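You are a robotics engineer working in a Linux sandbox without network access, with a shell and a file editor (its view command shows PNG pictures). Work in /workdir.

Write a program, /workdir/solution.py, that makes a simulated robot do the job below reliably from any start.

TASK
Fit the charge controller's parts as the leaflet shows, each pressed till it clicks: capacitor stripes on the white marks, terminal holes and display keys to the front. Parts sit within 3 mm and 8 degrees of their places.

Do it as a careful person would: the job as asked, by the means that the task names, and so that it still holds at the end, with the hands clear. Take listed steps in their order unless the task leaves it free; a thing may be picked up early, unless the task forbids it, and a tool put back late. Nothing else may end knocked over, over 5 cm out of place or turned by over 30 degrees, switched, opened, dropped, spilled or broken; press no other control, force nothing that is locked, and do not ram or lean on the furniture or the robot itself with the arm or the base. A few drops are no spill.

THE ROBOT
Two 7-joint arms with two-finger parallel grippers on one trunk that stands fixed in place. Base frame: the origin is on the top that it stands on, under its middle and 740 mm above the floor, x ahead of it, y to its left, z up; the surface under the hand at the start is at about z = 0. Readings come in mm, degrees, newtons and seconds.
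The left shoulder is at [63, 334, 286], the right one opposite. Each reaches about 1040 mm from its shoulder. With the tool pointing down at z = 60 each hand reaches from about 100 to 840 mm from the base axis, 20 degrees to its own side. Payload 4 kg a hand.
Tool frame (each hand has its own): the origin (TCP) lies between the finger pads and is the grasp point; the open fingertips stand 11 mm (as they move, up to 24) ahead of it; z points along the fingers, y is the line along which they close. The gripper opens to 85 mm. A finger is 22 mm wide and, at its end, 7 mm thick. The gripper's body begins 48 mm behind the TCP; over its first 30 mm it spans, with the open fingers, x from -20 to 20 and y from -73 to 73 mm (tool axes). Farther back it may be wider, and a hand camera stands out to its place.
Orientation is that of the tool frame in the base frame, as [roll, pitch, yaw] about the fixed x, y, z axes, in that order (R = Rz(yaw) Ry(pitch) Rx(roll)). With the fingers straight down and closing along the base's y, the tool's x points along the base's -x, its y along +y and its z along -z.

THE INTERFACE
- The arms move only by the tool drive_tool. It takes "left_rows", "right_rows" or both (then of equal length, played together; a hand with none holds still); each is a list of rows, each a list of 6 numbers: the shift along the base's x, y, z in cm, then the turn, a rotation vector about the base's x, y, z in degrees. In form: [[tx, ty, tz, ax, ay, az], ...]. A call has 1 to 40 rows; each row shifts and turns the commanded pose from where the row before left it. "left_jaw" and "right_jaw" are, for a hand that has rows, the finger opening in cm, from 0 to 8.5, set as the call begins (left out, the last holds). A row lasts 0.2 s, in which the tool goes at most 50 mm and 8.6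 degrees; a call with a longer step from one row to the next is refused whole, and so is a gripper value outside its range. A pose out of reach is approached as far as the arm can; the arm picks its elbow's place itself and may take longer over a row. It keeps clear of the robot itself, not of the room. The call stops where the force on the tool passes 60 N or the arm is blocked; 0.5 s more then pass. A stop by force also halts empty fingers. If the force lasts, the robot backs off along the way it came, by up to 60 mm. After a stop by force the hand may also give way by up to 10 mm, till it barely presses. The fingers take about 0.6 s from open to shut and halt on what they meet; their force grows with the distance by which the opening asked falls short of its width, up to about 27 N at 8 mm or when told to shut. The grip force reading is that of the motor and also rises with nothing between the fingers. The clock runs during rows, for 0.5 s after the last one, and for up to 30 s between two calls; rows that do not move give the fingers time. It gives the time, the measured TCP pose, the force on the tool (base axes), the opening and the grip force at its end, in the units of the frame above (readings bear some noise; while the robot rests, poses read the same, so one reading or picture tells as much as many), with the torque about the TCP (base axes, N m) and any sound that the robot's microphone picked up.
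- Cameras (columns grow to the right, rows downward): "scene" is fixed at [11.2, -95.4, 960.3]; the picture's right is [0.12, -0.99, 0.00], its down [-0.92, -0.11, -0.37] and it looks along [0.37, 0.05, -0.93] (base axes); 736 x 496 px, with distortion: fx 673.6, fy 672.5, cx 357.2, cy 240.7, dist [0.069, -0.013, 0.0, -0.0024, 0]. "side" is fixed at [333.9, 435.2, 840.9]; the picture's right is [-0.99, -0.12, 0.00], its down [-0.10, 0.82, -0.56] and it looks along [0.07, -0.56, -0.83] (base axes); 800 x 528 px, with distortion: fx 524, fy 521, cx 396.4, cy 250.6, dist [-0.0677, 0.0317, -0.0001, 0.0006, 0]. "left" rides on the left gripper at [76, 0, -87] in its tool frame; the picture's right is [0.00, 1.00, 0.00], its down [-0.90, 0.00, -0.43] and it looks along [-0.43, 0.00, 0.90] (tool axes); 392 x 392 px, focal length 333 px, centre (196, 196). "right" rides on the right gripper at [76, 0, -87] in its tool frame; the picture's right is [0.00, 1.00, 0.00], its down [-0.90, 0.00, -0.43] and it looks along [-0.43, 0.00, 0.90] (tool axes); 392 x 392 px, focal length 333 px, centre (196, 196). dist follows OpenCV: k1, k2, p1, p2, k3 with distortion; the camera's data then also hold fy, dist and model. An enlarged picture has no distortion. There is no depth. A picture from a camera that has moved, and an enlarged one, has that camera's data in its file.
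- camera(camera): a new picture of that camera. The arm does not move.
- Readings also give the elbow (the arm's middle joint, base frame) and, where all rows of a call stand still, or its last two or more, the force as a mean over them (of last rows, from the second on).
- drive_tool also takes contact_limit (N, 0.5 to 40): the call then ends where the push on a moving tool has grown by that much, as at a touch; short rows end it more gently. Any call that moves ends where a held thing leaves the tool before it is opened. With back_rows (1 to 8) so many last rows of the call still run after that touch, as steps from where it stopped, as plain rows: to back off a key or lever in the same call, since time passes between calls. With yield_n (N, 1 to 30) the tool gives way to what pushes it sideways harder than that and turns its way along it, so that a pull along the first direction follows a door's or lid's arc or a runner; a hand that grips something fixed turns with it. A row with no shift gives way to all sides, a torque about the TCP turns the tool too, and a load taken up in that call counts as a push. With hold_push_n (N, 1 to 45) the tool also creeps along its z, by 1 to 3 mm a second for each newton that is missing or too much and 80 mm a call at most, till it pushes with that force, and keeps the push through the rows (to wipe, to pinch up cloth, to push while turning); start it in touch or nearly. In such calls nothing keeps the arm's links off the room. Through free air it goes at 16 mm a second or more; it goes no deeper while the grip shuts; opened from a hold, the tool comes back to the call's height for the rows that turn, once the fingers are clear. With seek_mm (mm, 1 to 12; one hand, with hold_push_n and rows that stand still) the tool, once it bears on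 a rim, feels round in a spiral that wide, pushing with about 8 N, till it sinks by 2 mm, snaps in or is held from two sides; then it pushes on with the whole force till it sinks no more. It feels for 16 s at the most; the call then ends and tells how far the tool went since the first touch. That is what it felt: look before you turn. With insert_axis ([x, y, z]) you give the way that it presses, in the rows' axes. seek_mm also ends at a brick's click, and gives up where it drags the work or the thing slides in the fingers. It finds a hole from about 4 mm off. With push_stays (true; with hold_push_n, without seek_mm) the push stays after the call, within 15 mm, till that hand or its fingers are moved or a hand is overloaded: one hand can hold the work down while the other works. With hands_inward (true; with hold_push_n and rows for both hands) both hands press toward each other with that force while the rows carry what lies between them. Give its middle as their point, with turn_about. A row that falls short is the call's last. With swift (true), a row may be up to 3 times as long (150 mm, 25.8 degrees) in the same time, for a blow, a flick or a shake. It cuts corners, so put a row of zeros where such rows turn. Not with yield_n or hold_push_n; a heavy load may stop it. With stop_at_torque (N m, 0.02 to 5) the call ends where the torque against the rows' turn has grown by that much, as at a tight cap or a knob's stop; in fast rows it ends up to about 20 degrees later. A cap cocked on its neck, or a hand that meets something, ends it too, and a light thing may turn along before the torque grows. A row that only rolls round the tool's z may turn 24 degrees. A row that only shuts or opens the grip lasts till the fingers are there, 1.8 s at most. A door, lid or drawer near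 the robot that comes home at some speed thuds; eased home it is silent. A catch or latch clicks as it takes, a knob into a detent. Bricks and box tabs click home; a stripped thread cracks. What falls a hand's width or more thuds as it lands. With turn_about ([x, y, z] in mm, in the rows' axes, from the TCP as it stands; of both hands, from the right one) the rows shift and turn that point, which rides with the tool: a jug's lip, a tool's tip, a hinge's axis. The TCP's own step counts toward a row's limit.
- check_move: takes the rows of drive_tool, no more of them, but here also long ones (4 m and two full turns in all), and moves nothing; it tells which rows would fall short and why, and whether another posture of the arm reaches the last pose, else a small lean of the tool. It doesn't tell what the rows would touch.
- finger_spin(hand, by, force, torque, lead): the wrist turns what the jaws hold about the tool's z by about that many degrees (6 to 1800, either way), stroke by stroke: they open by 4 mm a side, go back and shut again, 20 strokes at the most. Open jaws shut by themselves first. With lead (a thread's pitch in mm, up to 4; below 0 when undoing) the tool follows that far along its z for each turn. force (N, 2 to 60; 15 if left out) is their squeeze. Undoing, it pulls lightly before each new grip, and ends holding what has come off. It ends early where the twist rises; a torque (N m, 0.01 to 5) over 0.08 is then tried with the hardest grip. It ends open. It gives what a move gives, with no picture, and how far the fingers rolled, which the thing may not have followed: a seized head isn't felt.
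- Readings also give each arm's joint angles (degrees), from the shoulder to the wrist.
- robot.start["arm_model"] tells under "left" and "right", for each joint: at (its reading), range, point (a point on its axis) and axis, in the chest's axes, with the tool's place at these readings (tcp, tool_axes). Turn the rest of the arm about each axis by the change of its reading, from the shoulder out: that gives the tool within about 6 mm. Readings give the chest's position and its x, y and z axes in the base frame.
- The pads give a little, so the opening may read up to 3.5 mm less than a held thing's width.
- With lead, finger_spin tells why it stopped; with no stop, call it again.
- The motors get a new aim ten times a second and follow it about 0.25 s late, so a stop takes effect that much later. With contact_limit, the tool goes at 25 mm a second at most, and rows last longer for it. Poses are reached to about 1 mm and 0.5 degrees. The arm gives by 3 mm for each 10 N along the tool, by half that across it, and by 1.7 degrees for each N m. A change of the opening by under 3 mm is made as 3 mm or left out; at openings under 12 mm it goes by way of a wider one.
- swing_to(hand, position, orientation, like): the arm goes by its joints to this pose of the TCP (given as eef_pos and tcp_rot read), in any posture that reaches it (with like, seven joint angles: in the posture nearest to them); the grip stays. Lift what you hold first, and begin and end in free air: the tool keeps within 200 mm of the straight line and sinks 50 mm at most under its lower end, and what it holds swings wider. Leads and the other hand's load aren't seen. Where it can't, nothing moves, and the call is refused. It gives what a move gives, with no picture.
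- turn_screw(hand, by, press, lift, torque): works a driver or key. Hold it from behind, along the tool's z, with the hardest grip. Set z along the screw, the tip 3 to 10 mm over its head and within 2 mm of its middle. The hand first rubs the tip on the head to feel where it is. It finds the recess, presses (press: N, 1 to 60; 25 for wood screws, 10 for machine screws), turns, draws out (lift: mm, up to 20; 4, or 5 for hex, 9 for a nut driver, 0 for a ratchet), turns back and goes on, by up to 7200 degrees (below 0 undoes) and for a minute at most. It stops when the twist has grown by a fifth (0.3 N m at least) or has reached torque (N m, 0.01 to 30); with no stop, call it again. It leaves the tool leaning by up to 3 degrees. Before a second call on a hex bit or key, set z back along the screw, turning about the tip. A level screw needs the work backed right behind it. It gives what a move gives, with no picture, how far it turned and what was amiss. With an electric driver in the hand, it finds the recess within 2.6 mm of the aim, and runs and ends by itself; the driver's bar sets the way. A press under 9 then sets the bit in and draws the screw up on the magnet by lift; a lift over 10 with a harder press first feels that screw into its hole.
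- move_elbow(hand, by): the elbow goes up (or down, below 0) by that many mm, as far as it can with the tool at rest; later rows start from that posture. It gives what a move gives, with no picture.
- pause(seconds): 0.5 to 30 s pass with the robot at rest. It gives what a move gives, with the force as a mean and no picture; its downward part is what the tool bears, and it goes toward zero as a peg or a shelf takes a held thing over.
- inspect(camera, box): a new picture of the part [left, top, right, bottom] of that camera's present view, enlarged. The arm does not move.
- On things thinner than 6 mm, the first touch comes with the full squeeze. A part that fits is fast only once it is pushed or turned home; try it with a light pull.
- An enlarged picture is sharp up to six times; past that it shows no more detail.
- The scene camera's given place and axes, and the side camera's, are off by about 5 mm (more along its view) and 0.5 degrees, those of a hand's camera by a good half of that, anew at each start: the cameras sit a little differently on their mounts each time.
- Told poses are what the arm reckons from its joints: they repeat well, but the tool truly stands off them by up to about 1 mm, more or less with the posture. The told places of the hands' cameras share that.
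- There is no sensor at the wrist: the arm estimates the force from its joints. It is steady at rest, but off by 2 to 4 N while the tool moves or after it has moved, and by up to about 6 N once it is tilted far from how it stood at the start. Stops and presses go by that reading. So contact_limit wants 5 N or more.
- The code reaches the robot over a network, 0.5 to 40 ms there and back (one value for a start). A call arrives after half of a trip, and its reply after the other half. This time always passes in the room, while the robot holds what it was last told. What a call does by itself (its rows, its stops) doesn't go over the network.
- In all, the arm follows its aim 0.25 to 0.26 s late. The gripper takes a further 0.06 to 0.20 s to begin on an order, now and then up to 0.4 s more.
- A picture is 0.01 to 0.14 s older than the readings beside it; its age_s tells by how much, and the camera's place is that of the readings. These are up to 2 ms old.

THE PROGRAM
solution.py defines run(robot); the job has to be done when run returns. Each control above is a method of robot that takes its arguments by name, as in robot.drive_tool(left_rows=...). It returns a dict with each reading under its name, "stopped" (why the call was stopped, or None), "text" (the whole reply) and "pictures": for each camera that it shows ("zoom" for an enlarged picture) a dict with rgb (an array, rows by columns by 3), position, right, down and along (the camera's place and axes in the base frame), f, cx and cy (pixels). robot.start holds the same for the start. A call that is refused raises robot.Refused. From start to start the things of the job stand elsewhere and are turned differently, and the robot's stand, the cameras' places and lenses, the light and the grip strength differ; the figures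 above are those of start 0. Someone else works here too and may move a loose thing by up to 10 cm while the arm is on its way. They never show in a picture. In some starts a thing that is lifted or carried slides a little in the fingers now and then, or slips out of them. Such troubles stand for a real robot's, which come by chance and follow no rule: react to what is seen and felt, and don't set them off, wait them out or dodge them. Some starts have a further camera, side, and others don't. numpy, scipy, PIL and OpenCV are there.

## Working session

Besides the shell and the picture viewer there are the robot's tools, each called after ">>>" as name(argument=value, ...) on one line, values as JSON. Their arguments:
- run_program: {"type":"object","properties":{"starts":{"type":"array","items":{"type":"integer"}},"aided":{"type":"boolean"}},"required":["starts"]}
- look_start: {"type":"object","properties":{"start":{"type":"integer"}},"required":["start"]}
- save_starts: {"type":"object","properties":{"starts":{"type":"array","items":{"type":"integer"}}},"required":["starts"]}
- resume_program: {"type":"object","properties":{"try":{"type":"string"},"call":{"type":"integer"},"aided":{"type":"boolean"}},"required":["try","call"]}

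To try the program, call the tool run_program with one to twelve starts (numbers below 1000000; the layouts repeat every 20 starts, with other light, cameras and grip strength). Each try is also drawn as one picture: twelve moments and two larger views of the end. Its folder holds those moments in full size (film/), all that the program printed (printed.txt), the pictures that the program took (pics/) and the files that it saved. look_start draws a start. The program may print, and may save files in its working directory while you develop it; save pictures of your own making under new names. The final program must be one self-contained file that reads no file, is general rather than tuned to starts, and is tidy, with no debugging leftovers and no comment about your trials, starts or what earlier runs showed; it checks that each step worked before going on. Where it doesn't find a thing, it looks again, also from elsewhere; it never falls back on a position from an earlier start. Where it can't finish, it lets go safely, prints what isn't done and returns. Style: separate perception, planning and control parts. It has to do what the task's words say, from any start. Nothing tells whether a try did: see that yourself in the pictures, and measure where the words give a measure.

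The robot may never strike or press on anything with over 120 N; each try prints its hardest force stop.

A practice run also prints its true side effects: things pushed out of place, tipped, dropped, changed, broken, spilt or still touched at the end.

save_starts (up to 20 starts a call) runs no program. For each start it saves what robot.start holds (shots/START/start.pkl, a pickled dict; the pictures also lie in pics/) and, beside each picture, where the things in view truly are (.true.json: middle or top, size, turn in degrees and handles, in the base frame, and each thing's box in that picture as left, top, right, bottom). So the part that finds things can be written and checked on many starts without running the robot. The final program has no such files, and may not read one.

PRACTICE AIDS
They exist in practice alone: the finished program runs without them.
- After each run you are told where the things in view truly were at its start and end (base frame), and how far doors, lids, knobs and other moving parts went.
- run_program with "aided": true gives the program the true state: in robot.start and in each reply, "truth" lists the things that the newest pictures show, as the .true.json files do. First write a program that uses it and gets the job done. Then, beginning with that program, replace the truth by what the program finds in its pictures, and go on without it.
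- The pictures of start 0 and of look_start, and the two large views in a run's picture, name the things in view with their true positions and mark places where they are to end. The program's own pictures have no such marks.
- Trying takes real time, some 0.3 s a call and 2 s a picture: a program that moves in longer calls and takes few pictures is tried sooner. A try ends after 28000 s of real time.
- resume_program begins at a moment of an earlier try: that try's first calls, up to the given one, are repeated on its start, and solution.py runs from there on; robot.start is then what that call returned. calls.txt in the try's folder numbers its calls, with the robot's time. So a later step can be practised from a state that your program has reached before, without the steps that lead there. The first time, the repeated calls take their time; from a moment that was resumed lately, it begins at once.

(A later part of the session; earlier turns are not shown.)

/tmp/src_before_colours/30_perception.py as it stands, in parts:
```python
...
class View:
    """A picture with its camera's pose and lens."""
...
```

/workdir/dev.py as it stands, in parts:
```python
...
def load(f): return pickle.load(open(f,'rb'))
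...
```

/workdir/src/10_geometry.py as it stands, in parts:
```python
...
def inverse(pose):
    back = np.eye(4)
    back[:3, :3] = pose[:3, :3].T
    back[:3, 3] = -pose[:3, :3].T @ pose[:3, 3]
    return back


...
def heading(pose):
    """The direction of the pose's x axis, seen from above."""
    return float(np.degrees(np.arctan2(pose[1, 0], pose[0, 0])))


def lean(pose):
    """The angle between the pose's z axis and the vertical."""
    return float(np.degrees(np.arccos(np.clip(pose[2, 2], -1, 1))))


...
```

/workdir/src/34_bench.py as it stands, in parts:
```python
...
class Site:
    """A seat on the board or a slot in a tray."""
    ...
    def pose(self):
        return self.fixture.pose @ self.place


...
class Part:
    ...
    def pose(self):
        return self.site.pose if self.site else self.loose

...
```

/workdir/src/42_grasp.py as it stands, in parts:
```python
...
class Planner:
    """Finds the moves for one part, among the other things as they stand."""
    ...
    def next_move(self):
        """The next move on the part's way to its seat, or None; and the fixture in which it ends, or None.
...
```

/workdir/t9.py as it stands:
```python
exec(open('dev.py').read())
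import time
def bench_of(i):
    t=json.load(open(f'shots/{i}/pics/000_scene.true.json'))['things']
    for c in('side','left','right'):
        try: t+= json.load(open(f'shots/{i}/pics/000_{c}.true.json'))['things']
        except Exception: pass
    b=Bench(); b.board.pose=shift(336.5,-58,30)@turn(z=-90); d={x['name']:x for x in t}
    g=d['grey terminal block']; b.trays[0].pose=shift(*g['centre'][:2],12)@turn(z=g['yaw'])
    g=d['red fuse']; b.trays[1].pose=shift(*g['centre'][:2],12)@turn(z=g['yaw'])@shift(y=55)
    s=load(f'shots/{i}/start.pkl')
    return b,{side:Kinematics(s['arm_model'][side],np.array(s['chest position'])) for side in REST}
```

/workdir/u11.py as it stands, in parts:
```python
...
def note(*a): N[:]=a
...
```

```bash
cd /workdir && cat src/50_arm.py src/60_job.py
```

```text
# ==========================================================================
# Control
# ==========================================================================

class Setback(Exception):
    """A step didn't work."""


class Lost(Exception):
    """A part can't be fitted."""


class Arm:
    """One arm with its gripper and its camera.

    The tool's told position is steadily a little off the one that its
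    camera's place implies. All poses here are those of the camera.
    """

    def __init__(self, robot, side):
        self.robot, self.side, self.reply = robot, side, robot.start
        self.lens = robot.start["pictures"][side]
        self.kinematics = Kinematics(robot.start["arm_model"][side], np.array(robot.start["chest position"]))
        self.correction, self.clicked = np.eye(4), False
        self.load, self.held, self.width = None, np.eye(4), 0.0
        self.pose = self.aim = View(self.lens).tool
        self.bias = self.pose[:3, 3] - self.reading("eef_pos")

    def reading(self, name):
        return np.array(self.reply[f"{self.side}_{name}"], float)

    @property
    def opening(self):
        return float(self.reading("opening"))

    def fingers(self):
        return gripper_shape(self.opening), self.pose

    def height_over(self, site):
        """How far the load stands over a site."""
        return (self.pose @ self.held)[2, 3] - site.pose[2, 3]

    def take(self, reply):
        """Notes what a move reports. Tells whether it ran to its end."""
        self.reply = reply
        self.pose = shift(*self.reading("eef_pos") + self.bias)
        self.pose[:3, :3] = Rotation.from_euler("xyz", self.reading("tcp_rot"), degrees=True).as_matrix()
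        self.clicked |= any(sound in str(reply.get("heard")) for sound in ("snap", "click"))
        if self.load and self.opening < 0.4 * self.width:
            self.load.lose(self.pose[:3, 3] * (1, 1, 0))
            self.load, self.aim = None, self.pose
            raise Setback("it slipped out of the fingers")
        return not reply["stopped"]

    def drive(self, rows, jaw=None, **options):
        options[f"{self.side}_rows"] = [[float(value) for value in row] for row in rows]
        if jaw is not None:
            options[f"{self.side}_jaw"] = float(np.clip(jaw, 0, 85)) / 10
        return self.take(self.robot.drive_tool(**options))

    def move(self, *targets, jaw=None, step=40.0, rest=2, **options):
        """Goes straight through the targets. Tells whether it got to the last one."""
        poses = [self.aim]
        for target in targets:
            poses += path(poses[-1], target, step)
        rows = [np.r_[(b[:3, 3] - a[:3, 3]) / 10, rotation_vector(b @ inverse(a))] for a, b in zip(poses, poses[1:])]
        rows += [np.zeros(6)] * rest
        ended = all(self.drive(rows[first:first + 40], jaw, **options) for first in range(0, len(rows), 40))
        return self.arrive(targets[-1], ended)

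    def arrive(self, target, ended):
        miss = offset(self.pose, target)
        there = ended and length(miss[:3]) < 3.0 and length(miss[3:]) < 1.5
        self.aim = target if there else self.pose
        return there

    def swing(self, target, angles):
        """Goes by the joints to a pose, in the posture nearest to these angles. Tells whether the arm would."""
        turns = Rotation.from_matrix(target[:3, :3]).as_euler("xyz", degrees=True)
        try:
            reply = self.robot.swing_to(hand=self.side, position=(target[:3, 3] - self.bias).tolist(),
                                        orientation=turns.tolist(), like=angles.tolist())
        except self.robot.Refused:
            note("REFUSED", self.reading("joint angles"), angles)
            return False
        self.arrive(target, self.take(reply))
        if reply["stopped"]:
            raise Setback("the arm was stopped on its way")
        return True

    def travel(self, target, *later):
        """Goes up, and across to over the target, in a posture that also suits the poses that come later."""
        above = raised(target, TRAVEL_HEIGHT)
        _, goal = self.kinematics.posture(above, *later)
        if goal is None:
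            raise Setback("out of reach")
        if self.aim[2, 3] < TRAVEL_HEIGHT - 3 and not self.move(raised(self.aim, TRAVEL_HEIGHT), rest=1):
            raise Setback("the arm was stopped on its way up")
        for _ in range(6):
            now = self.reading("joint angles")
            if self.kinematics.dip(now, goal) < 15 and self.swing(above, goal):
                return
            stages = (now + share * (goal - now) for share in (0.5, 0.25))
            if not any(self.swing(raised(self.kinematics.pose(stage), TRAVEL_HEIGHT + 15), stage) for stage in stages):
                self.move(shift(*unit(above[:3, 3] + 100 * UP - self.aim[:3, 3]) * 60) @ self.aim)
        raise Setback("no way there")

    def push(self, force):
        """Presses straight down with that force."""
        self.drive([np.zeros(6)] * 4, hold_push_n=force, insert_axis=[0, 0, -1])
        self.aim = self.pose

    def set_jaw(self, opening):
        self.drive([np.zeros(6)] * 3, opening)

    def release(self):
        """Lets go of the load and draws back."""
        self.load = None
        self.set_jaw(self.opening + 5)
        self.move(shift(z=25) @ self.aim, step=10, rest=0)

    def peer(self, tool, *zoom):
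        """Takes a picture from a pose, with empty fingers well apart."""
        self.travel(tool)
        if not self.load and self.opening < 80:
            self.set_jaw(85)
        return self.look(*zoom)

    def look(self, point=None, radius=None):
        """A picture of the hand's camera; with a point, enlarged to the ball of that radius round it."""
        if point is None:
            reply = self.robot.camera(camera=self.side)
        else:
            size, focal = self.lens["rgb"].shape[0], self.lens["f"]
            local = carry(inverse(self.pose @ CAMERA_MOUNT @ self.correction), point)
            half = int(np.clip(radius * focal / local[2], size / 12 + 1, size / 2))
            middle = np.clip(local[:2] / local[2] * focal + (self.lens["cx"], self.lens["cy"]), half, size - half)
            left, top = (int(value) - half for value in middle)
            reply = self.robot.inspect(camera=self.side, box=[left, top, left + 2 * half, top + 2 * half])
        picture, = reply["pictures"].values()
        view = View(picture, self.correction)
        self.bias += 0.25 * (view.tool[:3, 3] - self.reading("eef_pos") - self.bias)
        self.pose = view.tool
        return view


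class Job:
    """The steps of the work, each checked before the next."""

    STEPS = 16

    def __init__(self, robot):
        self.robot, self.bench = robot, Bench()
        self.arms = {side: Arm(robot, side) for side in REST}
        self.reach = {side: arm.kinematics for side, arm in self.arms.items()}

    def use(self, side, place=(0, 0, 0)):
        """The arm of that side, once the other is out of its way to that place."""
        arm = self.arms[side]
        other, = (each for each in self.arms.values() if each is not arm)
        aside = (RAISED if is_foreign(arm.kinematics, place) else REST)[other.side]
        if length(offset(other.pose, aside)[:3]) > 10:
            other.travel(aside)
        return arm

    def around(self, arm, *but):
        return self.bench.things(*but) + [arm.fingers()]

    # Looking

    def survey(self):
        """Finds the board and the trays, and how the hands' cameras sit."""
        bench, board = self.bench, self.bench.board
        view = View(self.robot.start["pictures"]["scene"])
        bench.ground.note(view)
        for fixture in (board, *bench.trays):
            middle, headings = REGIONS[fixture.name]
            _, fixture.pose = locate(view, bench.contents(fixture), middle, 200, headings)
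        self.sight(self.use(board.side), board, REGIONS[board.name][1])
        for tray in bench.trays:
            arm, views = self.use(tray.side), []
            for look in CALIBRATION_LOOKS:
                views.append(arm.peer(looking_at(board.pose[:3, 3], *look), board.pose[:3, 3], 125))
                bench.ground.note(views[-1])
            arm.correction, board.pose, support = calibrate(views, board.pose)
            note("cal", arm.side, offset(np.eye(4), arm.correction), board.pose[:3, 3], heading(board.pose), support)
            self.sight(arm, tray, REGIONS[tray.name][1])

    def sight(self, arm, fixture, headings=None):
        """Looks for a fixture where it was last seen, and failing that from other places."""
        region = REGIONS[fixture.name][0]
        headings = heading(fixture.pose) + span(37.5, 7.5) if headings is None else headings
        middles = [np.r_[fixture.pose[:2, 3], region[2]], *(np.add(region, step) for step in SEARCH_STEPS)]
        for middle in middles:
            for _ in range(2):
                view = arm.peer(overview(middle, arm.kinematics))
                self.bench.ground.note(view)
                fit = find_fixture(view, self.bench.contents(fixture), middle, 130, headings)
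                note("fixture", fixture.name, offset(fixture.pose, fit.pose), fit.support)
                centred = length((fit.pose[:3, 3] - middle)[:2]) < 35
                if centred and fit.support > 0.33:
                    fixture.pose = fit.pose
                    return
                if centred or fit.support < 0.25:
                    break
                middle = np.r_[fit.pose[:2, 3], region[2]]
        raise Setback(f"the {fixture.name} is not to be seen")

    def sight_close(self, arm, fixture):
        """Refines a fixture's pose from just over it. Tells whether it is still there."""
        fit = find_again(arm.look(), fixture, self.around(arm, fixture))
        note("close", fixture.name, offset(fixture.pose, fit.pose), fit.support)
        if fit.support > 0.45:
            fixture.pose = fit.pose
        return fit.support > 0.45

    def sight_load(self, arm):
        """Finds where the part now sits between the fingers."""
        kind = arm.load.kind
        note("CUR", arm.held)
        view = arm.look(kind.middle(arm.pose @ arm.held), 30)
        fit = find_held(view, kind, arm.held, self.around(arm))
        note("hand", offset(view.tool @ arm.held, fit.pose), fit.support)
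        if fit.support < 0.3:
            raise Setback("it has turned in the fingers")
        arm.held = inverse(view.tool) @ fit.pose

    def examine(self, part, album, point):
        """Looks at a point from several sides, and notes the part's pose if it lies there."""
        arm = self.use(side_of(point))
        tools = viewpoints(point, Relief(self.bench), arm.kinematics, 4)
        if len(tools) > 1:
            pose = find_loose([arm.peer(tool, point, 48) for tool in tools], album, point, self.bench.things())
            if pose is not None:
                part.settle(pose)

    def hunt(self, part):
        """Seeks a part, round its last known place and then all over the bench."""
        for fixture in sorted((self.bench.board, *self.bench.trays), key=lambda each: each.side == side_of(part.last)):
            self.sight(self.use(fixture.side), fixture)
        album, tried = Album(part.kind), []
        for middle, angles, count in hunting_order(part.last):
            arm = self.use(side_of(middle))
            tool = overview(middle, arm.kinematics, angles)
            if arm.kinematics.posture(tool)[1] is None:
                continue
            view = arm.peer(tool)
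            self.bench.ground.note(view)
            points = sightings(view, album, self.bench, arm.fingers(), part.last)
            note("sightings", *points[:count])
            for point in points[:count]:
                if all(length((point - other)[:2]) > 10 for other in tried):
                    tried.append(point)
                    self.examine(part, album, point)
                    if part.pose is not None:
                        return
        raise Lost("it is nowhere to be seen")

    def review(self):
        """Looks at each fitted part again. One that isn't seen home in its seat is to be sought."""
        board = self.bench.board
        arm = self.use(board.side)
        arm.peer(looking_at(board.pose[:3, 3], *REVIEW_LOOK))
        if not self.sight_close(arm, board):
            self.sight(arm, board)
            arm.peer(looking_at(board.pose[:3, 3], *REVIEW_LOOK))
        for part in self.bench.parts:
            middle = part.kind.middle(part.pose)
            fit = find_proud(arm.look(middle, 35), part.kind, part.pose, self.around(arm, part))
            note("review", part.kind.name, offset(part.pose, fit.pose), fit.support)
            if fit.support < 0.35 or length(offset(part.pose, fit.pose)[:3]) > 2.5:
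                part.lose(middle)

    # Handling

    def pick(self, arm, part, plan):
        """Takes a part up, and notes how it sits between the fingers."""
        kind, grasp, expected = part.kind, plan.grasp, part.pose
        tool = expected @ grasp.tool
        arm.travel(before(tool), tool)
        arm.move(before(tool), jaw=plan.opening)
        part.lose(kind.middle(expected))
        views = [arm.look(kind.middle(expected), 35)]
        fit = find_near(views, kind, expected, self.around(arm), 6)
        note("above", offset(expected, fit.pose), fit.support)
        if fit.support < 0.4 or length(offset(expected, fit.pose)[:3]) > 5:
            raise Setback("it is not in its place")
        tool = fit.pose @ grasp.tool
        part.misses += (grasp.held,)
        if not (arm.move(shift(z=35) @ tool, contact_limit=15) and arm.move(tool, step=5, contact_limit=8)):
            raise Setback("the fingers met something")
        views.append(arm.look(kind.middle(fit.pose), 28))
        near = find_near(views[1:], kind, fit.pose, self.around(arm), 1.6)
        pose = find_near(views, kind, fit.pose, self.around(arm), 0).pose
        note("at", offset(fit.pose, pose), near.support)
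        if near.support < 0.33:
            raise Setback("it is not between the fingers")
        arm.set_jaw(0)
        if abs(arm.opening - grasp.width) > 3:
            arm.set_jaw(plan.opening)
            raise Setback("the fingers did not get hold of it")
        part.misses, part.clicked = part.misses[:-1], False
        arm.load, arm.held, arm.width = part, squeezed(kind, inverse(views[-1].tool) @ pose), grasp.width
        arm.move(shift(z=kind.lead + 4) @ arm.aim, step=4, rest=0)

    def enter(self, arm, site):
        """Feels the held part into a seat or a slot."""
        kind = arm.load.kind
        entered = min(kind.lead - 1.2, 4.5)
        arm.travel(*[site.pose @ inverse(arm.held)] * 2)
        arm.clicked = False
        for attempt, (across, along, force) in enumerate(FEELERS):
            arm.move(shift(z=kind.lead + 10) @ site.pose @ inverse(arm.held), step=5 if attempt else 40)
            if not self.sight_close(arm, site.fixture):
                self.sight(arm, site.fixture)
                arm.travel(*[site.pose @ inverse(arm.held)] * 2)
                continue
            self.sight_load(arm)
            tool = site.pose @ inverse(arm.held)
            tool = shift(*np.cross(tool[:3, 1], UP) * across + tool[:3, 1] * along) @ tool
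            arm.move(shift(z=kind.lead + 2.5) @ tool, step=5)
            arm.move(shift(z=-3) @ tool, step=2, rest=0, contact_limit=6)
            note("touch", offset(site.pose, arm.pose @ arm.held))
            for push in sorted({10, force, 15 if kind.stiff else 10}):
                if arm.height_over(site) > entered and not arm.clicked:
                    arm.push(push)
                    note("rim", arm.height_over(site))
            if arm.height_over(site) <= entered or arm.clicked:
                return
        raise Setback("it does not go in")

    def insert(self, arm, site):
        """Sets the held part in a site. In its seat it is pressed, as far as the grip bears it, till it clicks."""
        part = arm.load
        self.enter(arm, site)
        part.site = site
        for force in (15, 19, 23, 26) if part.seated else (8,):
            if not arm.clicked and arm.height_over(site) > -1.5:
                arm.push(force)
                note("push", force, arm.height_over(site), arm.clicked)
        part.clicked = arm.clicked and part.seated
        arm.release()

    def lay(self, arm, goal):
        """Lays the held part down on the table. It may roll or tip, so it is to be sought there."""
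        part, tool = arm.load, goal @ inverse(arm.held)
        arm.travel(tool, tool)
        if arm.move(shift(z=15) @ tool, contact_limit=15):
            arm.move(shift(z=-4) @ tool, step=2, rest=0, contact_limit=5)
        note("laid", (arm.pose @ arm.held)[2, 3] - goal[2, 3])
        part.lose(part.kind.middle(goal))
        arm.release()

    def press(self, part):
        """Presses on the top of a part that stands in its seat, till it clicks."""
        kind, seat = part.kind, part.site
        plan = Planner(self.bench, part, self.reach).press()
        if plan is None:
            raise Setback("there is no room to press on it")
        arm, tool = self.use(plan[0]), plan[1]
        arm.travel(before(tool), tool)
        arm.move(before(tool), jaw=0)
        fit = find_proud(arm.look(kind.middle(seat.pose), 35), kind, seat.pose, self.around(arm, part))
        note("seated", offset(seat.pose, fit.pose), fit.support)
        if fit.support < 0.4:
            part.lose(kind.middle(seat.pose))
            raise Setback("it does not stand in its seat")
        arm.clicked = False
        arm.move(shift(z=kind.lead + 4) @ tool)
        arm.move(shift(z=-3) @ tool, step=2, rest=0, contact_limit=6)
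        for force in (15, 22, 29, 36):
            if not arm.clicked:
                arm.push(force)
                note("push", force, arm.pose[2, 3] - tool[2, 3], arm.clicked)
        part.clicked = arm.clicked
        arm.move(shift(z=25) @ arm.aim, step=10)

    def empty_hands(self):
        for arm in self.arms.values():
            if arm.load:
                planner = Planner(self.bench, arm.load, self.reach)
                self.lay(arm, planner.riddance(arm.side, arm.pose, arm.held, arm.width))

    # The order of the work

    def advance(self, part):
        """Takes the next step towards fitting a part."""
        self.empty_hands()
        if part.pose is None:
            return self.hunt(part)
        if part.seated:
            return self.press(part)
        plan, fixture = Planner(self.bench, part, self.reach).next_move()
        if plan is None:
            raise Lost("there is no way to take it up")
        arm = self.use(plan.side, part.pose[:3, 3])
        note("plan", fixture and fixture.name, arm.side, 180 - lean(part.pose @ plan.grasp.tool), 180 - lean(plan.goal @ inverse(plan.grasp.held)), plan.grasp.width, plan.opening, plan.goal[:3, 3])
        self.pick(arm, part, plan)
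        if fixture:
            self.insert(arm, Site(fixture, inverse(fixture.pose) @ plan.goal))
        else:
            self.lay(arm, plan.goal)

    def fit(self, part):
        note("=====", part.kind.name)
        for _ in range(self.STEPS):
            try:
                self.advance(part)
            except Setback as setback:
                note("TROUBLE", setback)
                print(f"{part.kind.name}: {setback}")
            if part.fitted:
                return
        raise Lost("it could not be fitted")

    def work(self):
        self.survey()
        for _ in range(3):
            for part in self.bench.parts:
                if not part.fitted:
                    self.fit(part)
            self.review()
            if all(part.fitted for part in self.bench.parts):
                return

    def withdraw(self):
        """Lets go of anything held and takes both hands clear."""
        with suppress(Setback):
            self.empty_hands()
        for arm in self.arms.values():
            with suppress(Setback):
                arm.travel(REST[arm.side])


def run(robot):
    job = Job(robot)
    try:
        job.work()
    except (Setback, Lost) as trouble:
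        print(f"Stopped: {trouble}.")
    job.withdraw()
    left = [part.kind.name for part in job.bench.parts if not part.fitted]
    print(f"Not fitted: {', '.join(left)}." if left else "All parts are fitted.")
```

```bash
cd /workdir && cat dbg.py mock.py sm.py ed.py dev.py
```

```text
import pickle, sys
np.set_printoptions(precision=2,suppress=True,linewidth=200)
LOG=open('log.txt','w'); CALLS=[0]; NOTES=[]
HELD=[None]; LAST=[None]
def note(*a):
    if a[0] in('REF','CUR'): HELD[0]=a[1]; a=a[:1]
    s=' '.join(f'{x:.2f}' if isinstance(x,float) else str(x) for x in a); LOG.write(s+'\n'); LOG.flush(); NOTES.append(s)
    if s.startswith(('REFUSED')): print(CALLS[0],[n for n in NOTES if n.startswith('=====')][-1:],s)
class Spy:
    def __init__(s,robot): s.r=robot; s.start=robot.start; s.Refused=robot.Refused
    def __getattr__(s,name):
        f=getattr(s.r,name)
        def g(**o):
            r=f(**o); CALLS[0]+=1; LAST[0]=r.get('truth')
            if name in('drive_tool','swing_to'):
                h=o.get('hand') or ('left' if 'left_rows' in o else 'right')
                ex={k:v for k,v in r.items() if not k.startswith(('left','right','chest','stopped')) and k not in('text','pictures','truth','clock','arm_model')}
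                opt={k:v for k,v in o.items() if 'rows' not in k and k!='insert_axis'} if name=='drive_tool' else f"SWING to {np.round(o['position'],1)} like {np.round(o['like'])} got {np.round(r[h+'_joint angles'])} E{r[h+'_elbow']}"
                ex={k:v for k,v in ex.items() if 'so far' not in k}
                if any('leant' in k for k in ex): print(CALLS[0],ex)
                LOG.write(f"   #{CALLS[0]} {r['clock']} {h[0]} {r[h+'_eef_pos']} {r[h+'_tcp_rot']} F{r[h+'_force']} op {r[h+'_opening']}/{r[h+'_gripper_force']} E{r[h+'_elbow'][1]} {opt or ''} {(r['stopped'] or '')[:110]} {ex or ''}\n")
            elif r.get('pictures'):
                p=dict(list(r['pictures'].values())[0]); p['rgb']=cv2.imencode('.png',np.asarray(p['rgb'],np.uint8))[1].tobytes()
                arm=JOB[0].arms.get(o.get('camera')) if JOB else None
                m=dict(picture=p,camera=o.get('camera'),correction=arm.correction if arm else np.eye(4),opening=arm.opening if arm else 0,state=state() if JOB else None,truth=r.get('truth'),held=HELD[0])
                pickle.dump(m,open(f'v{CALLS[0]:03d}.pkl','wb'))
                LOG.write(f"   #{CALLS[0]} {name} {o.get('camera')}"+(f" aim-cam {offset(View(list(r["pictures"].values())[0]).tool,arm.pose)} bias {arm.bias}" if arm else '')+'\n')
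            LOG.flush()
            return r
        return g
JOB=[]
def state():
    j=JOB[0]; b=j.bench
    return dict(order=1,board=b.board.pose,trays=[t.pose for t in b.trays],parts=[(p.site and ([b.board,*b.trays].index(p.site.fixture),p.site.place),p.loose,p.clicked) for p in b.parts],bare=np.packbits(b.ground.bare),load={s:a.load and b.parts.index(a.load) for s,a in j.arms.items()},arms={s:(a.correction,a.bias.copy(),a.pose) for s,a in j.arms.items()})
_init=Job.__init__
def init(self,robot): _init(self,robot); JOB[:]=[self]
Job.__init__=init
_run=run
def run(robot):
    _run(Spy(robot))
    print('clicked',sum(p.fitted for p in JOB[0].bench.parts),'rim',sum(n.startswith('rim') for n in NOTES),'calls',CALLS[0])
import os,sys
exec(open('/workdir/t9.py').read())
def painted_board():
    out=[]
    for s in BOARD.solids:
        if not s.stroke: out.append(s); continue
        x,y,z=s.pose[:3,3]; a,b=s.half[:2]
        if s.round and a>3: out+=[spot(x,y,.0,2*a+.7,WHITE),spot(x,y,.03,2*a-.7,LACQUER)]
        elif not s.round: out+=[patch(x+i*a,y,0,.7,2*b,WHITE) for i in(1,-1)]+[patch(x,y+i*b,0,2*a,.7,WHITE) for i in(1,-1)]
    return Shape(out)
PB=painted_board()
def _put(s,pose): s.site,s.loose=None,pose
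Part.put=_put
class Mock:
    class Refused(Exception): pass
    def __init__(s,i,drop=None,done=0):
        s.start=load(f'/workdir/shots/{i}/start.pkl'); s.b,s.K=bench_of(i) if os.chdir('/workdir') is None else 0
        s.T={k:View(s.start['pictures'][k]).tool for k in REST}; s.bias={k:s.T[k][:3,3]-s.start[k+'_eef_pos'] for k in REST}
        s.q={k:np.array(s.start[k+'_joint angles']) for k in REST}; s.op={k:85. for k in REST}; s.hold={}; s.t=0; s.drop=drop or {}; s.heard=None
    def reply(s,stopped=None):
        for k,(p,h) in s.hold.items(): p.put(s.T[k]@h)
        r=dict(stopped=stopped,clock=s.t,text='',pictures={},heard=s.heard); s.heard=None; s.t+=1
        for k in REST: r.update({k+'_eef_pos':np.round(s.T[k][:3,3]-s.bias[k],1).tolist(),k+'_tcp_rot':np.round(Rotation.from_matrix(s.T[k][:3,:3]).as_euler('xyz',degrees=True),2).tolist(),k+'_opening':s.op[k],k+'_joint angles':s.q[k].tolist(),k+'_force':[0,0,0],k+'_gripper_force':0,k+'_elbow':[0,0,0]})
        return r
    def swing_to(s,hand,position,orientation,like):
        s.T[hand]=shift(*position+s.bias[hand]); s.T[hand][:3,:3]=Rotation.from_euler('xyz',orientation,degrees=True).as_matrix(); s.q[hand]=np.array(like)
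        if hand in s.hold and s.hold[hand][0].kind.name in s.drop:
            p,_=s.hold.pop(hand); p.put(s.drop.pop(p.kind.name)); s.op[hand]=0.; return s.reply('left')
        return s.reply()
    def site(s,p,P):
        for st in [Site(s.b.board,shift(*pl)) for k,pl in LEAFLET if k is p.kind]+[p.slot]:
            o=min((offset(t,P) for t in replace(p.kind,period=180).turns(st.pose)),key=lambda o:length(o[3:])); t=P@inverse(nudge(o))
            if length(o[:2])<1.2 and length(o[3:5])<5 and (abs(o[5])<10 or p.kind is KNOB) and o[2]<p.kind.lead: return Site(st.fixture,inverse(st.fixture.pose)@t),o[2]
        return None,0
    def drive_tool(s,**o):
        k='left' if 'left_rows' in o else 'right'; jaw=o.get(k+'_jaw')
        if jaw is not None:
            jaw*=10
            if k in s.hold and jaw>s.op[k]:
                p,h=s.hold.pop(k); P=s.T[k]@h; st,_=s.site(p,P)
                if st: p.site=st
                else:
                    Q=attitudes(p.kind,P)[0]; Q[:3,3]=P[:3,3]; Q[2,3]-=carry(Q,p.kind.shape.corners)[:,2].min(); p.put(Q); print('  mock: laid at',Q[:3,3],lean(Q),'from z',carry(P,p.kind.shape.corners)[:,2].min())
            if k not in s.hold:
                for p in s.b.parts:
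                    c=carry(inverse(s.T[k])@p.pose,np.concatenate(p.kind.shape.hulls[:1] if p.kind is not DISPLAY else p.kind.shape.hulls[1:2]) if p.kind not in(CHOKE,HEAT_SINK) else p.kind.shape.corners[(18 if p.kind is CHOKE else 0):])
                    if c[:,0].min()<11 and c[:,0].max()>-11 and c[:,2].min()<24 and np.abs(c[:,1]).max()<s.op[k]/2+1 and jaw<np.ptp(c[:,1]) and not p.clicked:
                        s.hold[k]=p,squeezed(p.kind,inverse(s.T[k])@p.pose); jaw=min(p.kind.size,key=lambda w:abs(w-np.ptp(c[:,1]))); break
                s.op[k]=float(jaw)
        for r in o[k+'_rows']:
            T=turn(*r[3:])@s.T[k]; T[:3,3]=s.T[k][:3,3]+np.array(r[:3])*10; s.T[k]=T
            if k in s.hold and o.get('contact_limit') and r[2]<0:
                p,h=s.hold[k]; st,z=s.site(p,T@h)
                if st and z<1: s.T[k]=shift(z=1-z)@T; return s.reply('touch')
                c=carry(T@h,p.kind.shape.corners); gap=Relief(s.b,p).clearance(c)
                if not st and gap<0 and (gap<-3 or c[:,2].min()<5): return s.reply('touch')
        if k in s.hold and o.get('hold_push_n',0)>17:
            p,h=s.hold[k]; st,z=s.site(p,s.T[k]@h)
            if st and st.fixture is s.b.board and z>.5: s.T[k]=shift(z=-z)@s.T[k]; s.heard='snap'; p.clicked=True
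        elif o.get('hold_push_n',0)>17:
            for p in s.b.parts:
                if p.site and not p.fitted and p.site.fixture is s.b.board and length((p.pose[:3,3]-s.T[k][:3,3])[:2])<6: s.heard='snap'; p.clicked=True
        return s.reply()
    def camera(s,camera): return s.inspect(camera,None)
    def inspect(s,camera,box):
        p=dict(s.start['pictures'][camera]); h,w=p['rgb'].shape[:2]
        if camera in REST:
            C=s.T[camera]@CAMERA_MOUNT; p.update(position=C[:3,3],right=C[:3,0],down=C[:3,1],along=C[:3,2])
        if box: z=w/(box[2]-box[0]); p.update(f=p['f']*z,cx=(p['cx']-box[0])*z,cy=(p['cy']-box[1])*z)
        v=View(p); th=[(PB if a is BOARD else a,b) for a,b in s.b.things()]+([(gripper_shape(s.op[camera]),s.T[camera])] if camera in REST else [])
        px=np.stack(np.meshgrid(np.arange(w),np.arange(h)),-1).astype(float); im=np.zeros((h,w,3)); ends=[v.project(carry(b,a.corners)) for a,b in th]
        for y in range(0,h,98):
            for x in range(0,w,98):
                near=[t for t,e in zip(th,ends) if (e.max(0)>(x-9,y-9)).all() and (e.min(0)<(x+107,y+107)).all()] or th[1:2]; q=px[y:y+98,x:x+98]
                im[y:y+98,x:x+98]=Scene(near).paint(v.eye,v.rays(q).reshape(-1,3))[0].reshape(q.shape[:2]+(3,))
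        p['rgb']=np.clip(cv2.GaussianBlur(im,(0,0),.7)+np.random.randn(h,w,3)*1.5,0,255).astype(np.uint8)
        r=s.reply(); r['pictures']={camera:p}; return r
exec(open('/workdir/dbg.py').read())
if __name__=='__main__':
    D={}
    for a in sys.argv[2:]:
        import pickle; j,name=a.split(':'); D[next(k.name for k,_ in LEAFLET if k.name.startswith(name))]=pickle.load(open('poses016.pkl','rb'))[int(j)]
    m=Mock(int(sys.argv[1]),D); os.makedirs('/workdir/runs/mock',exist_ok=True); os.chdir('/workdir/runs/mock'); LOG=open('log.txt','w'); run(m)
    print([p.kind.name for p in m.b.parts if not p.fitted])
import sys,re
for run in sys.argv[1:]:
    print('##',run); cur=None; n=0
    for l in open(run+'/log.txt'):
        l=l.strip()
        m=re.match(r'#(\d+)',l)
        if m: n=m.group(1); continue
        w=l.split()
        if not w: continue
        v=[float(x) for x in re.findall(r'-?\d+\.\d*',l)]
        if w[0]=='=====':
            if cur: print(cur)
            cur=f'{n:>3} {w[1][:5]:5}'; continue
        if cur is None: continue
        if w[0]=='above': cur+=f' ab{v[-1]:.2f}'+(f'({v[0]:.0f},{v[1]:.0f})' if max(abs(v[0]),abs(v[1]))>2.5 else '')
        elif w[0]=='at': cur+=f' at{v[-1]:.2f}'
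        elif w[0]=='hand': cur+=f' H{n}({v[0]:.1f},{v[1]:.1f},{v[2]:.1f}|{v[3]:.0f},{v[4]:.0f}){v[-1]:.2f}' if max(map(abs,v[:6]))>.7 else ''
        elif w[0]=='touch': cur+=f' T({v[0]:.1f},{v[1]:.1f},{v[2]:.1f})'
        elif w[0] in('rim','seek'): cur+=f' {w[0][0]}{v[0]:.1f}'
        elif w[0]=='push': cur+=f' {w[1]}:{v[0]:.1f}'+('!' if w[-1]=='True' else '')
        elif w[0]=='seated': cur+=f' S{v[2]:.1f}/{v[-1]:.2f}'
        elif w[0]=='TROUBLE': cur+=' '+l[:40]
    print(cur)
def sub(f,a,b):
    f='src/'+f if not f.startswith(('dbg','dev')) else f
    s=open(f).read(); assert a in s,(f,a); open(f,'w').write(s.replace(a,b))
def cut(f,a,b,new):
    f='src/'+f if not f.startswith(('dbg','dev')) else f
    s=open(f).read(); i=s.index(a); j=s.index(b,i) if b else len(s); open(f,'w').write(s[:i]+new+s[j:])
import glob,pickle,sys,json
exec(''.join(open(f).read() for f in sorted(glob.glob('/workdir/src/*.py'))))
np.set_printoptions(precision=2,suppress=True,linewidth=170)
def load(f): return pickle.load(open(f,'rb'))
def save(f,im): cv2.imwrite(f,np.clip(im,0,255).astype(np.uint8)[...,::-1])
HE0={'left':nudge([-0.87,-2.83,1.94,-0.07,-0.05,-0.23]),'right':nudge([1.17,0.69,-5.08,-0.13,-0.16,0])}
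def ortho(views,pose,xr,yr,z=0,s=8):
    X,Y=np.meshgrid(np.arange(xr[0]*s,xr[1]*s)/s,np.arange(yr[1]*s,yr[0]*s,-1)/s)
    P=carry(pose,np.stack([X,Y,0*X+z],-1)); out=np.zeros(X.shape+(3,),np.float32)
    for v in views:
        uv=v.project(P); m=v.inside(uv,-.5); out[m]=v.sample(uv)[m]
    return out
def overlay(e,pose,k=3,crop=None,img=None):
    v=e.view; im=cv2.resize(np.clip(v.rgb*1.25,0,255).astype(np.uint8),None,fx=k,fy=k,interpolation=cv2.INTER_CUBIC) if img is None else img
    if len(e.points):
      uv=(v.project(carry(pose,e.points))+.5)*k-.5; m=e.misses(pose); sc=v.focal[0]/np.linalg.norm(pose[:3,3]-v.eye)
      for p,w,x,d in zip(uv,e.weights,e.expected,m):
        if x<.03: continue
        c=(0,255,0) if w>.3*x and abs(d)<max(.35*sc,.8) else (255,0,255)
        cv2.circle(im,tuple(np.round(p*16).astype(int)),14,c,-1,cv2.LINE_AA,4)
    return im
def crop(im,v,P,r,k,out=300):
    c=(v.project(P)+.5)*k; rr=int(r*k*v.focal[0]/np.linalg.norm(P-v.eye))
    return cv2.resize(cv2.getRectSubPix(im,(2*rr,2*rr),tuple(c)),(out,out),interpolation=cv2.INTER_AREA)
def mosaic(fs,he):
    ps=[load(f) for f in sorted(fs)]; n=max(int(f[-5]) for f in fs)+1
    p=dict(ps[0]); p['rgb']=np.vstack([np.hstack([q['rgb'] for q in ps[i:i+n]]) for i in range(0,len(ps),n)]); return View(p,he)
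def grid(ims,n):
    ims=list(ims)
    while len(ims)%n: ims.append(ims[0]*0)
    return np.vstack([np.hstack(ims[i:i+n]) for i in range(0,len(ims),n)])
def rv(run,n):
    m=load(f'{run}/v{n:03d}.pkl'); f=[q for q in sorted(glob.glob(f'{run}/pics/*.json'),key=lambda q:int(q.split('/')[-1].split('_')[0])) if '/000_' not in q][sorted(int(q.split('/v')[-1][:-4]) for q in glob.glob(f'{run}/v*.pkl')).index(n)]
    p=json.load(open(f)); p['rgb']=cv2.imread(f[:-4]+'png')[...,::-1].copy()
    v=View(p,m['correction']); v.meta=m; return v
KINDS={k.name:k for k,_ in LEAFLET}
def wrist_angle(pose):
    x, y, _, _ = Rotation.from_matrix(pose[:3, :3]).as_quat()
    return 315 + wrapped(2 * np.degrees(np.arctan2(y, x)) - 315)

def rv(run,n):
    m=load(f'{run}/v{n:03d}.pkl'); p=dict(m['picture']); p['rgb']=cv2.imdecode(np.frombuffer(p['rgb'],np.uint8),1)
    v=View(p,m['correction']); v.meta=m; return v
def bench_from(m):
    b=Bench(); s=m['state']; b.board.pose=s['board']; F=[b.board,*b.trays]
    for t,p in zip(b.trays,s['trays']): t.pose=p
    if 'order' not in s: b.parts=oldorder(b)
    for p,(site,loose,fitted) in zip(b.parts,s['parts']): p.site,p.loose,p.clicked=site and Site(F[site[0]],site[1]),loose,fitted
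    if 'bare' in s: b.ground.bare=np.unpackbits(s['bare']).reshape(b.ground.bare.shape)>0
    return b

def oldorder(b): return sorted(b.parts,key=lambda p:(b.trays.index(p.slot.fixture),-p.slot.place[1,3],p.slot.place[0,3]))
def note(*a): pass
```

```bash
cd /workdir && ls runs | tail -20; grep -v '^   #' runs/mock/log.txt | cut -c1-220 | head -120; cat t9.py | head -30
```

```text
015_start28
015_start29
015_start30
015_start31
015_start32
015_start33
015_start34
015_start35
015_start5
016_start40
016_start41
016_start42
016_start43
016_start44
016_start46
016_start47
016_start48
016_start49
016_start51
mock
fixture board [12.03 -1.49 -0.01 -0.   -0.    0.02] 0.99
cal left [ 0.09 -0.15  0.08 -0.03 -0.02  0.06] [336.51 -57.99  29.9 ] -90.07 0.96
fixture left tray [16.02 -3.6  -0.04  0.   -0.    0.45] 0.96
cal right [ 0.09 -0.12  0.04 -0.03 -0.02  0.08] [336.51 -58.    29.96] -90.08 0.97
fixture right tray [10.03  1.63 -0.01  0.   -0.01 -0.55] 0.95
===== red fuse
plan board right 30.00 30.03 5.00 17.00 [294.49 -64.93  39.95]
above [ 0.27  0.17 -0.1   0.   -0.    0.2 ] 1.00
at [ 0.51 -0.03 -0.43 -0.   -0.   -0.16] 1.00
close board [ 0.08  0.06  0.02  0.01 -0.    0.02] 0.97
CUR
held 1.00 1.00 1.00 [ 0.31  0.03 -0.04 -0.02 -0.23 -0.  ]
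hand [ 0.    0.01  0.09 -0.   -0.   -0.  ] 1.00
touch [ 0.03 -0.05  0.58  0.   -0.    0.  ]
push 15 0.58 False
push 19 -0.42 True
===== yellow fuse
plan board left 5.00 4.96 5.00 17.00 [294.52 -93.03  39.98]
above [ 0.05 -0.01 -0.19  0.   -0.   -0.22] 1.00
at [-0.27  0.01 -0.42  0.    0.    0.12] 1.00
TROUBLE it slipped out of the fingers
fixture board [-0.1  -0.05  0.03 -0.02  0.04 -0.01] 0.98
fixture left tray [-0.03  0.01  0.01  0.    0.    0.02] 0.95
fixture right tray [ 0.05 -0.01 -0.03  0.    0.01 -0.01] 0.96
sightings [ 323.59 -115.12   39.93] [ 348.59 -114.07   39.71] [373.82 -96.35  41.1 ]
loose [ 330.21 -113.94   31.05] 141.84 90.13 0.13 246.40 0.02 0.03
loose [ 342.18 -102.54   32.58] 4.05 179.89 0.34 307.40 0.14 0.02
loose [386.12 -89.5   23.24] 177.34 91.27 0.35 75.78 -0.18 0.11
sightings [287.56 -91.75  40.21] [301.96 -96.86  39.  ] [342.87 -76.44  39.53]
loose [287.76 -96.37  24.11] 1.87 -90.18 0.92 109.95 -0.05 0.92
loose [301.86 -87.32  36.79] 95.72 -100.24 0.61 388.46 0.05 0.59
loose [336.67 -70.87  31.81] 1.49 89.95 0.42 287.40 -0.00 0.03
sightings [303.24 -93.38  39.39] [288.58 -91.53  40.23]
sightings [303.73 -90.61  38.17] [336.36 -99.    40.22]
loose [ 336.63 -109.29   40.57] 2.40 90.28 0.31 416.03 0.03 0.02
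sightings [284.43 -95.36  38.69] [293.17 -91.93  36.55]
sightings [284.78 -90.11  39.12] [300.1  -89.61  41.14]
sightings [387.93 -81.14  39.94] [ 386.6  -129.32   38.21]
loose [381.68 -88.79  24.17] 21.20 88.65 0.22 76.50 0.10 0.02
loose [ 383.75 -130.78   24.01] 6.14 89.96 0.63 160.50 0.11 0.02
sightings [305.95 -90.3   35.8 ] [ 329.1  -122.44   35.9 ]
sightings [ 304.44 -102.57   42.16] [ 303.15 -100.09   38.27]
sightings [ 300.12 -111.18   38.5 ] [ 374.74 -146.77   36.45]
loose [299.98 -96.38  24.97] 20.76 89.75 0.77 155.51 -0.03 0.91
loose [ 374.03 -144.79   19.97] 152.43 0.93 0.57 28.71 0.00 0.00
sightings
sightings [ 313.47 -145.46   34.25]
loose [ 330.34 -149.33   19.49] 132.04 -1.25 0.43 25.96 0.00 0.00
sightings
sightings
sightings [341.6  -21.8   35.39] [333.22 -12.53  36.44]
loose [337.8  -35.07  28.02] 51.60 90.11 0.62 210.86 0.03 0.03
loose [335.28 -22.94  27.97] 53.36 89.89 0.60 206.11 -0.03 0.02
sightings
sightings
sightings
sightings
sightings
sightings [ 323.62 -114.58   39.99] [ 348.58 -115.55   39.69] [374.56 -96.57  40.7 ] [368.8  -85.04  39.47] [ 368.98 -128.21   40.63] [330.17 -72.65  39.96] [ 381.94 -123.78   39.24] [ 335.81 -102.43   39.76] [330.08 -77
loose [367.5  -87.16  20.23] 158.80 84.56 0.46 37.41 0.00 0.00
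loose [ 372.65 -130.83   29.09] 53.90 90.88 0.42 216.21 0.15 0.02
loose [336.45 -70.89  31.81] 2.27 -90.17 0.42 287.40 0.01 0.03
sightings [302.28 -95.56  39.13] [ 336.18 -102.32   40.33] [ 323.39 -114.18   38.94] [330.57 -71.09  40.07] [342.09 -71.17  39.53] [368.12 -87.77  39.69] [369.05 -82.47  40.39] [ 368.23 -123.88   41.37] [382.31 -82.53  3
loose [ 295.62 -113.25   28.36] 49.71 -75.32 0.31 185.74 0.02 0.04
sightings [303.17 -92.79  39.7 ] [288.6  -92.09  40.19] [ 324.14 -113.09   39.08] [331.06 -71.3   39.56] [ 349.17 -113.98   39.38]
sightings [303.73 -90.61  38.21] [ 340.35 -100.02   40.12] [369.89 -84.98  38.07] [ 323.71 -113.04   37.28] [ 369.91 -121.34   41.85]
sightings [284.02 -90.15  41.29] [293.17 -91.93  36.55] [ 319.54 -117.08   40.07] [ 360.38 -123.8    37.87] [362.75 -84.9   38.4 ]
sightings [284.78 -90.12  39.12] [284.5  -88.06  42.78] [ 322.74 -109.11   38.46] [326.62 -69.22  39.83] [365.12 -85.93  38.07]
sightings [387.93 -81.15  39.94] [ 386.6  -129.32   38.21] [ 387.43 -123.72   41.58] [336.98 -32.03  34.8 ] [ 354.5  -126.54   39.96]
loose [335.37 -32.8   28.07] 54.85 -90.09 0.50 214.61 0.02 0.02
loose [ 347.56 -121.79   47.44] 157.95 -90.31 0.24 466.33 0.13 0.07
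sightings [305.95 -90.31  35.82] [ 328.82 -123.3    35.38] [ 351.65 -119.94   38.89] [ 373.18 -118.78   40.6 ] [373.41 -78.7   38.97]
loose [ 370.25 -131.01   23.52] 8.35 91.47 0.49 51.00 0.18 0.02
sightings [ 303.15 -100.18   38.41] [ 304.28 -101.33   40.98] [ 324.11 -132.29   36.07] [ 299.11 -121.06   43.27] [ 290.54 -130.37   32.52]
loose [ 324.01 -136.74   23.94] 2.87 89.90 0.73 150.90 0.07 0.02
loose [ 294.38 -123.81   31.94] 153.49 -90.98 0.24 383.04 0.04 0.07
sightings [ 300.13 -111.19   38.52] [ 324.05 -132.6    35.21] [ 375.67 -103.24   35.9 ] [ 374.75 -146.76   36.45] [343.02 -76.8   35.98]
sightings
sightings [ 313.46 -145.47   34.25]
sightings
sightings
sightings [341.59 -21.8   35.39] [333.22 -12.54  36.44] [330.49  11.74  34.17] [342.91  19.    39.34] [331.73  18.81  39.84]
loose [338.67  10.19  29.01] 37.31 88.22 0.48 233.79 0.03 0.03
loose [336.26  15.75  26.2 ] 22.78 -88.43 0.22 187.77 0.10 0.03
sightings
sightings
sightings
sightings
sightings
exec(open('dev.py').read())
import time
def bench_of(i):
    t=json.load(open(f'shots/{i}/pics/000_scene.true.json'))['things']
    for c in('side','left','right'):
        try: t+= json.load(open(f'shots/{i}/pics/000_{c}.true.json'))['things']
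        except Exception: pass
    b=Bench(); b.board.pose=shift(336.5,-58,30)@turn(z=-90); d={x['name']:x for x in t}
    g=d['grey terminal block']; b.trays[0].pose=shift(*g['centre'][:2],12)@turn(z=g['yaw'])
    g=d['red fuse']; b.trays[1].pose=shift(*g['centre'][:2],12)@turn(z=g['yaw'])@shift(y=55)
    s=load(f'shots/{i}/start.pkl')
    return b,{side:Kinematics(s['arm_model'][side],np.array(s['chest position'])) for side in REST}
```

```bash
cd /workdir && cat > w1.py <<'E'
exec(open('t9.py').read())
for i in map(int,sys.argv[1:]):
    b,K=bench_of(i); b.ground.note(View(load(f'shots/{i}/start.pkl')['pictures']['scene'])); out=f'{i} L{heading(b.trays[0].pose):.0f} R{heading(b.trays[1].pose):.0f} {b.trays[1].pose[:2,3]}:'; t=time.time()
    for p in b.parts:
        plan,fx=Planner(b,p,K).next_move()
        if plan is None: out+=f' {p.kind.name}:NONE'; continue
        out+=f' {p.kind.name[:4]}:{plan.side[0]}{180-lean(p.pose@plan.grasp.tool):.0f}/{plan.cost:.0f}'+('' if fx is b.board else '!')
        p.site=Site(b.board,inverse(b.board.pose)@plan.goal); p.clicked=True
    print(out,f'{time.time()-t:.0f}s')
E
python3 w1.py 0 1 2 3 4 5 6 7
```

```text
0 L-81 R-90 [ 417. -282.]: red :r0/2 yell:l0/2 buzz:r0/6 disp:r0/4 gree:l0/3 grey:l0/2 blue:l0/2 menu:r0/4 rela:l0/2 rela:l0/3 ring:r0/3 heat:r0/3 heat:r0/3 capa:l0/3 capa:l0/4 capa:r5/4 15s
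1 L-88 R-116 [ 296.43 -319.11]: red :r15/5 yell:l15/5 buzz:r5/7 disp:l5/32 gree:l5/3 grey:l10/3 blue:l25/9 menu:r20/9 rela:l20/6 rela:l0/3 ring:r0/2 heat:r5/4 heat:r5/17 capa:l5/3 capa:l0/4 capa:r10/10 23s
2 L-109 R-73 [ 400.6  -294.92]: red :r0/3 yell:l0/3 buzz:r0/6 disp:r0/4 gree:l0/3 grey:l0/2 blue:l0/2 menu:r0/5 rela:l0/2 rela:l0/2 ring:r0/3 heat:r0/3 heat:r0/3 capa:l0/3 capa:l0/3 capa:r0/3 17s
3 L-99 R-88 [ 427.97 -286.08]: red :r0/2 yell:l0/3 buzz:r0/6 disp:r0/4 gree:l0/3 grey:l0/2 blue:l10/3 menu:r0/5 rela:l0/2 rela:l0/2 ring:r0/3 heat:r0/3 heat:r0/3 capa:l0/3 capa:l0/3 capa:r0/3 17s
4 L-75 R-121 [ 325.14 -317.33]: red :r10/3 yell:l0/2 buzz:r0/6 disp:r5/5 gree:l0/3 grey:l0/2 blue:l0/2 menu:r15/7 rela:l0/2 rela:l0/3 ring:r0/2 heat:r0/4 heat:r0/4 capa:l0/3 capa:l0/4 capa:r0/3 17s
5 L-91 R-89 [ 295.99 -294.04]: red :r30/13 yell:l5/2 buzz:r15/11 disp:r5/5 gree:l0/3 grey:l0/2 blue:l15/5 menu:r15/8 rela:l0/2 rela:l0/3 ring:r0/3 heat:r0/3 heat:r0/3 capa:l0/3 capa:l0/4 capa:r0/3 16s
6 L-99 R-86 [ 322.87 -282.16]: red :r20/7 yell:l0/3 buzz:r10/9 disp:r0/4 gree:l0/3 grey:l0/2 blue:l0/2 menu:r10/6 rela:l0/2 rela:l0/2 ring:r0/3 heat:r0/3 heat:r0/3 capa:l0/3 capa:l0/3 capa:r0/3 14s
7 L-51 R-124 [ 327.6  -333.76]: red :r10/3 yell:l0/2 buzz:r0/6 disp:r5/5 gree:l0/3 grey:l0/2 blue:l0/2 menu:r10/6 rela:l0/2 rela:l0/3 ring:r0/2 heat:r0/4 heat:r0/4 capa:l0/3 capa:l0/4 capa:r0/3 14s
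```

```bash
cd /workdir && grep -m3 -E '^plan' runs/015_start5/log.txt; python3 sm.py runs/015_start5 | cut -c1-200; cat src/*.py dbg.py > solution.py; python3 -c "import ast;ast.parse(open('solution.py').read())"; (time python3 mock.py 3) 2>&1 | tail -8; grep -E '^review' runs/mock/log.txt
```

```text
## runs/015_start5
 28 red   ab0.99 at0.93 T(-0.3,0.6,5.2) r3.7 15:1.8 19:-1.3!
 48 yello ab1.00 at0.94 T(1.1,-0.3,6.2) r5.3 r4.9 r4.9 T(0.7,-0.0,6.2) r4.8 r1.7 15:-0.1!
 78 buzze ab0.95 at0.95 T(-0.3,-0.4,3.4) r3.4 T(0.8,-0.4,0.2) 15:-1.1!
104 displ ab0.88 at0.87 TROUBLE the fingers did not get hold of  ab0.88 at0.88 TROUBLE the fingers did not get hold of  ab0.91 at0.85 TROUBLE the fingers did not get hold of  ab0.88 at0.85 TROUBLE the
165 green ab0.97 at0.77 H179(0.0,-0.0,1.5|-0,0)0.78 T(0.0,0.2,1.6) 15:0.1!
184 grey  ab0.79 at0.83 T(0.2,0.1,2.2) 15:1.9 19:1.0!
204 blue  ab0.98 at0.98 T(0.2,-0.1,2.2) 15:0.8!
223 menu  ab0.62 at0.44 TROUBLE it is not between the fingers ab0.66(-0,3) at0.45 TROUBLE it is not between the fingers ab0.58(-1,3) at0.42 TROUBLE it is not between the fingers ab0.61(3,3) at0.44 TRO
275 relay ab0.86 at0.90 T(0.7,0.3,1.9) 15:1.6 19:1.6 23:0.6!
296 relay ab0.88 at0.92 T(-0.2,0.2,0.7) 15:-0.6!
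315 ring  ab0.78 at0.49 TROUBLE it is not between the fingers ab0.69 at0.53 H340(-0.0,0.0,-1.4|-0,0)0.86 T(0.1,0.2,0.3) 15:-0.0 19:-1.1!
346 heat  ab0.56 at0.49 TROUBLE it is not between the fingers ab0.54 TROUBLE it is not in its place ab0.60 at0.49 TROUBLE it is not between the fingers ab0.59 at0.45 TROUBLE it is not between the fing
389 heat  ab0.52 TROUBLE it is not in its place ab0.49(3,-0) TROUBLE it is not in its place ab0.49(3,-1) TROUBLE it is not in its place ab0.44 TROUBLE it is not in its place ab0.52(3,-0) TROUBLE it is
419 capac ab0.92 at0.84 T(0.2,-0.1,0.9) 15:0.6 19:-0.4!
439 capac ab0.81 at0.86 TROUBLE it slipped out of the fingers
457 capac ab0.60 at0.45 TROUBLE it is not between the fingers ab0.62 at0.48 TROUBLE it is not between the fingers ab0.55 at0.51 H490(-0.0,0.1,-2.4|-0,0)0.74 T(-0.1,0.1,0.6) 15:-0.9!
Stopped: it is nowhere to be seen.
Not fitted: menu knob, relay, relay, ring choke, heat sink, heat sink, capacitor, capacitor, capacitor.
clicked 7 rim 0 calls 736
['menu knob', 'relay', 'relay', 'ring choke', 'heat sink', 'heat sink', 'capacitor', 'capacitor', 'capacitor']

real	3m56.292s
user	6m31.878s
sys	0m14.892s
```

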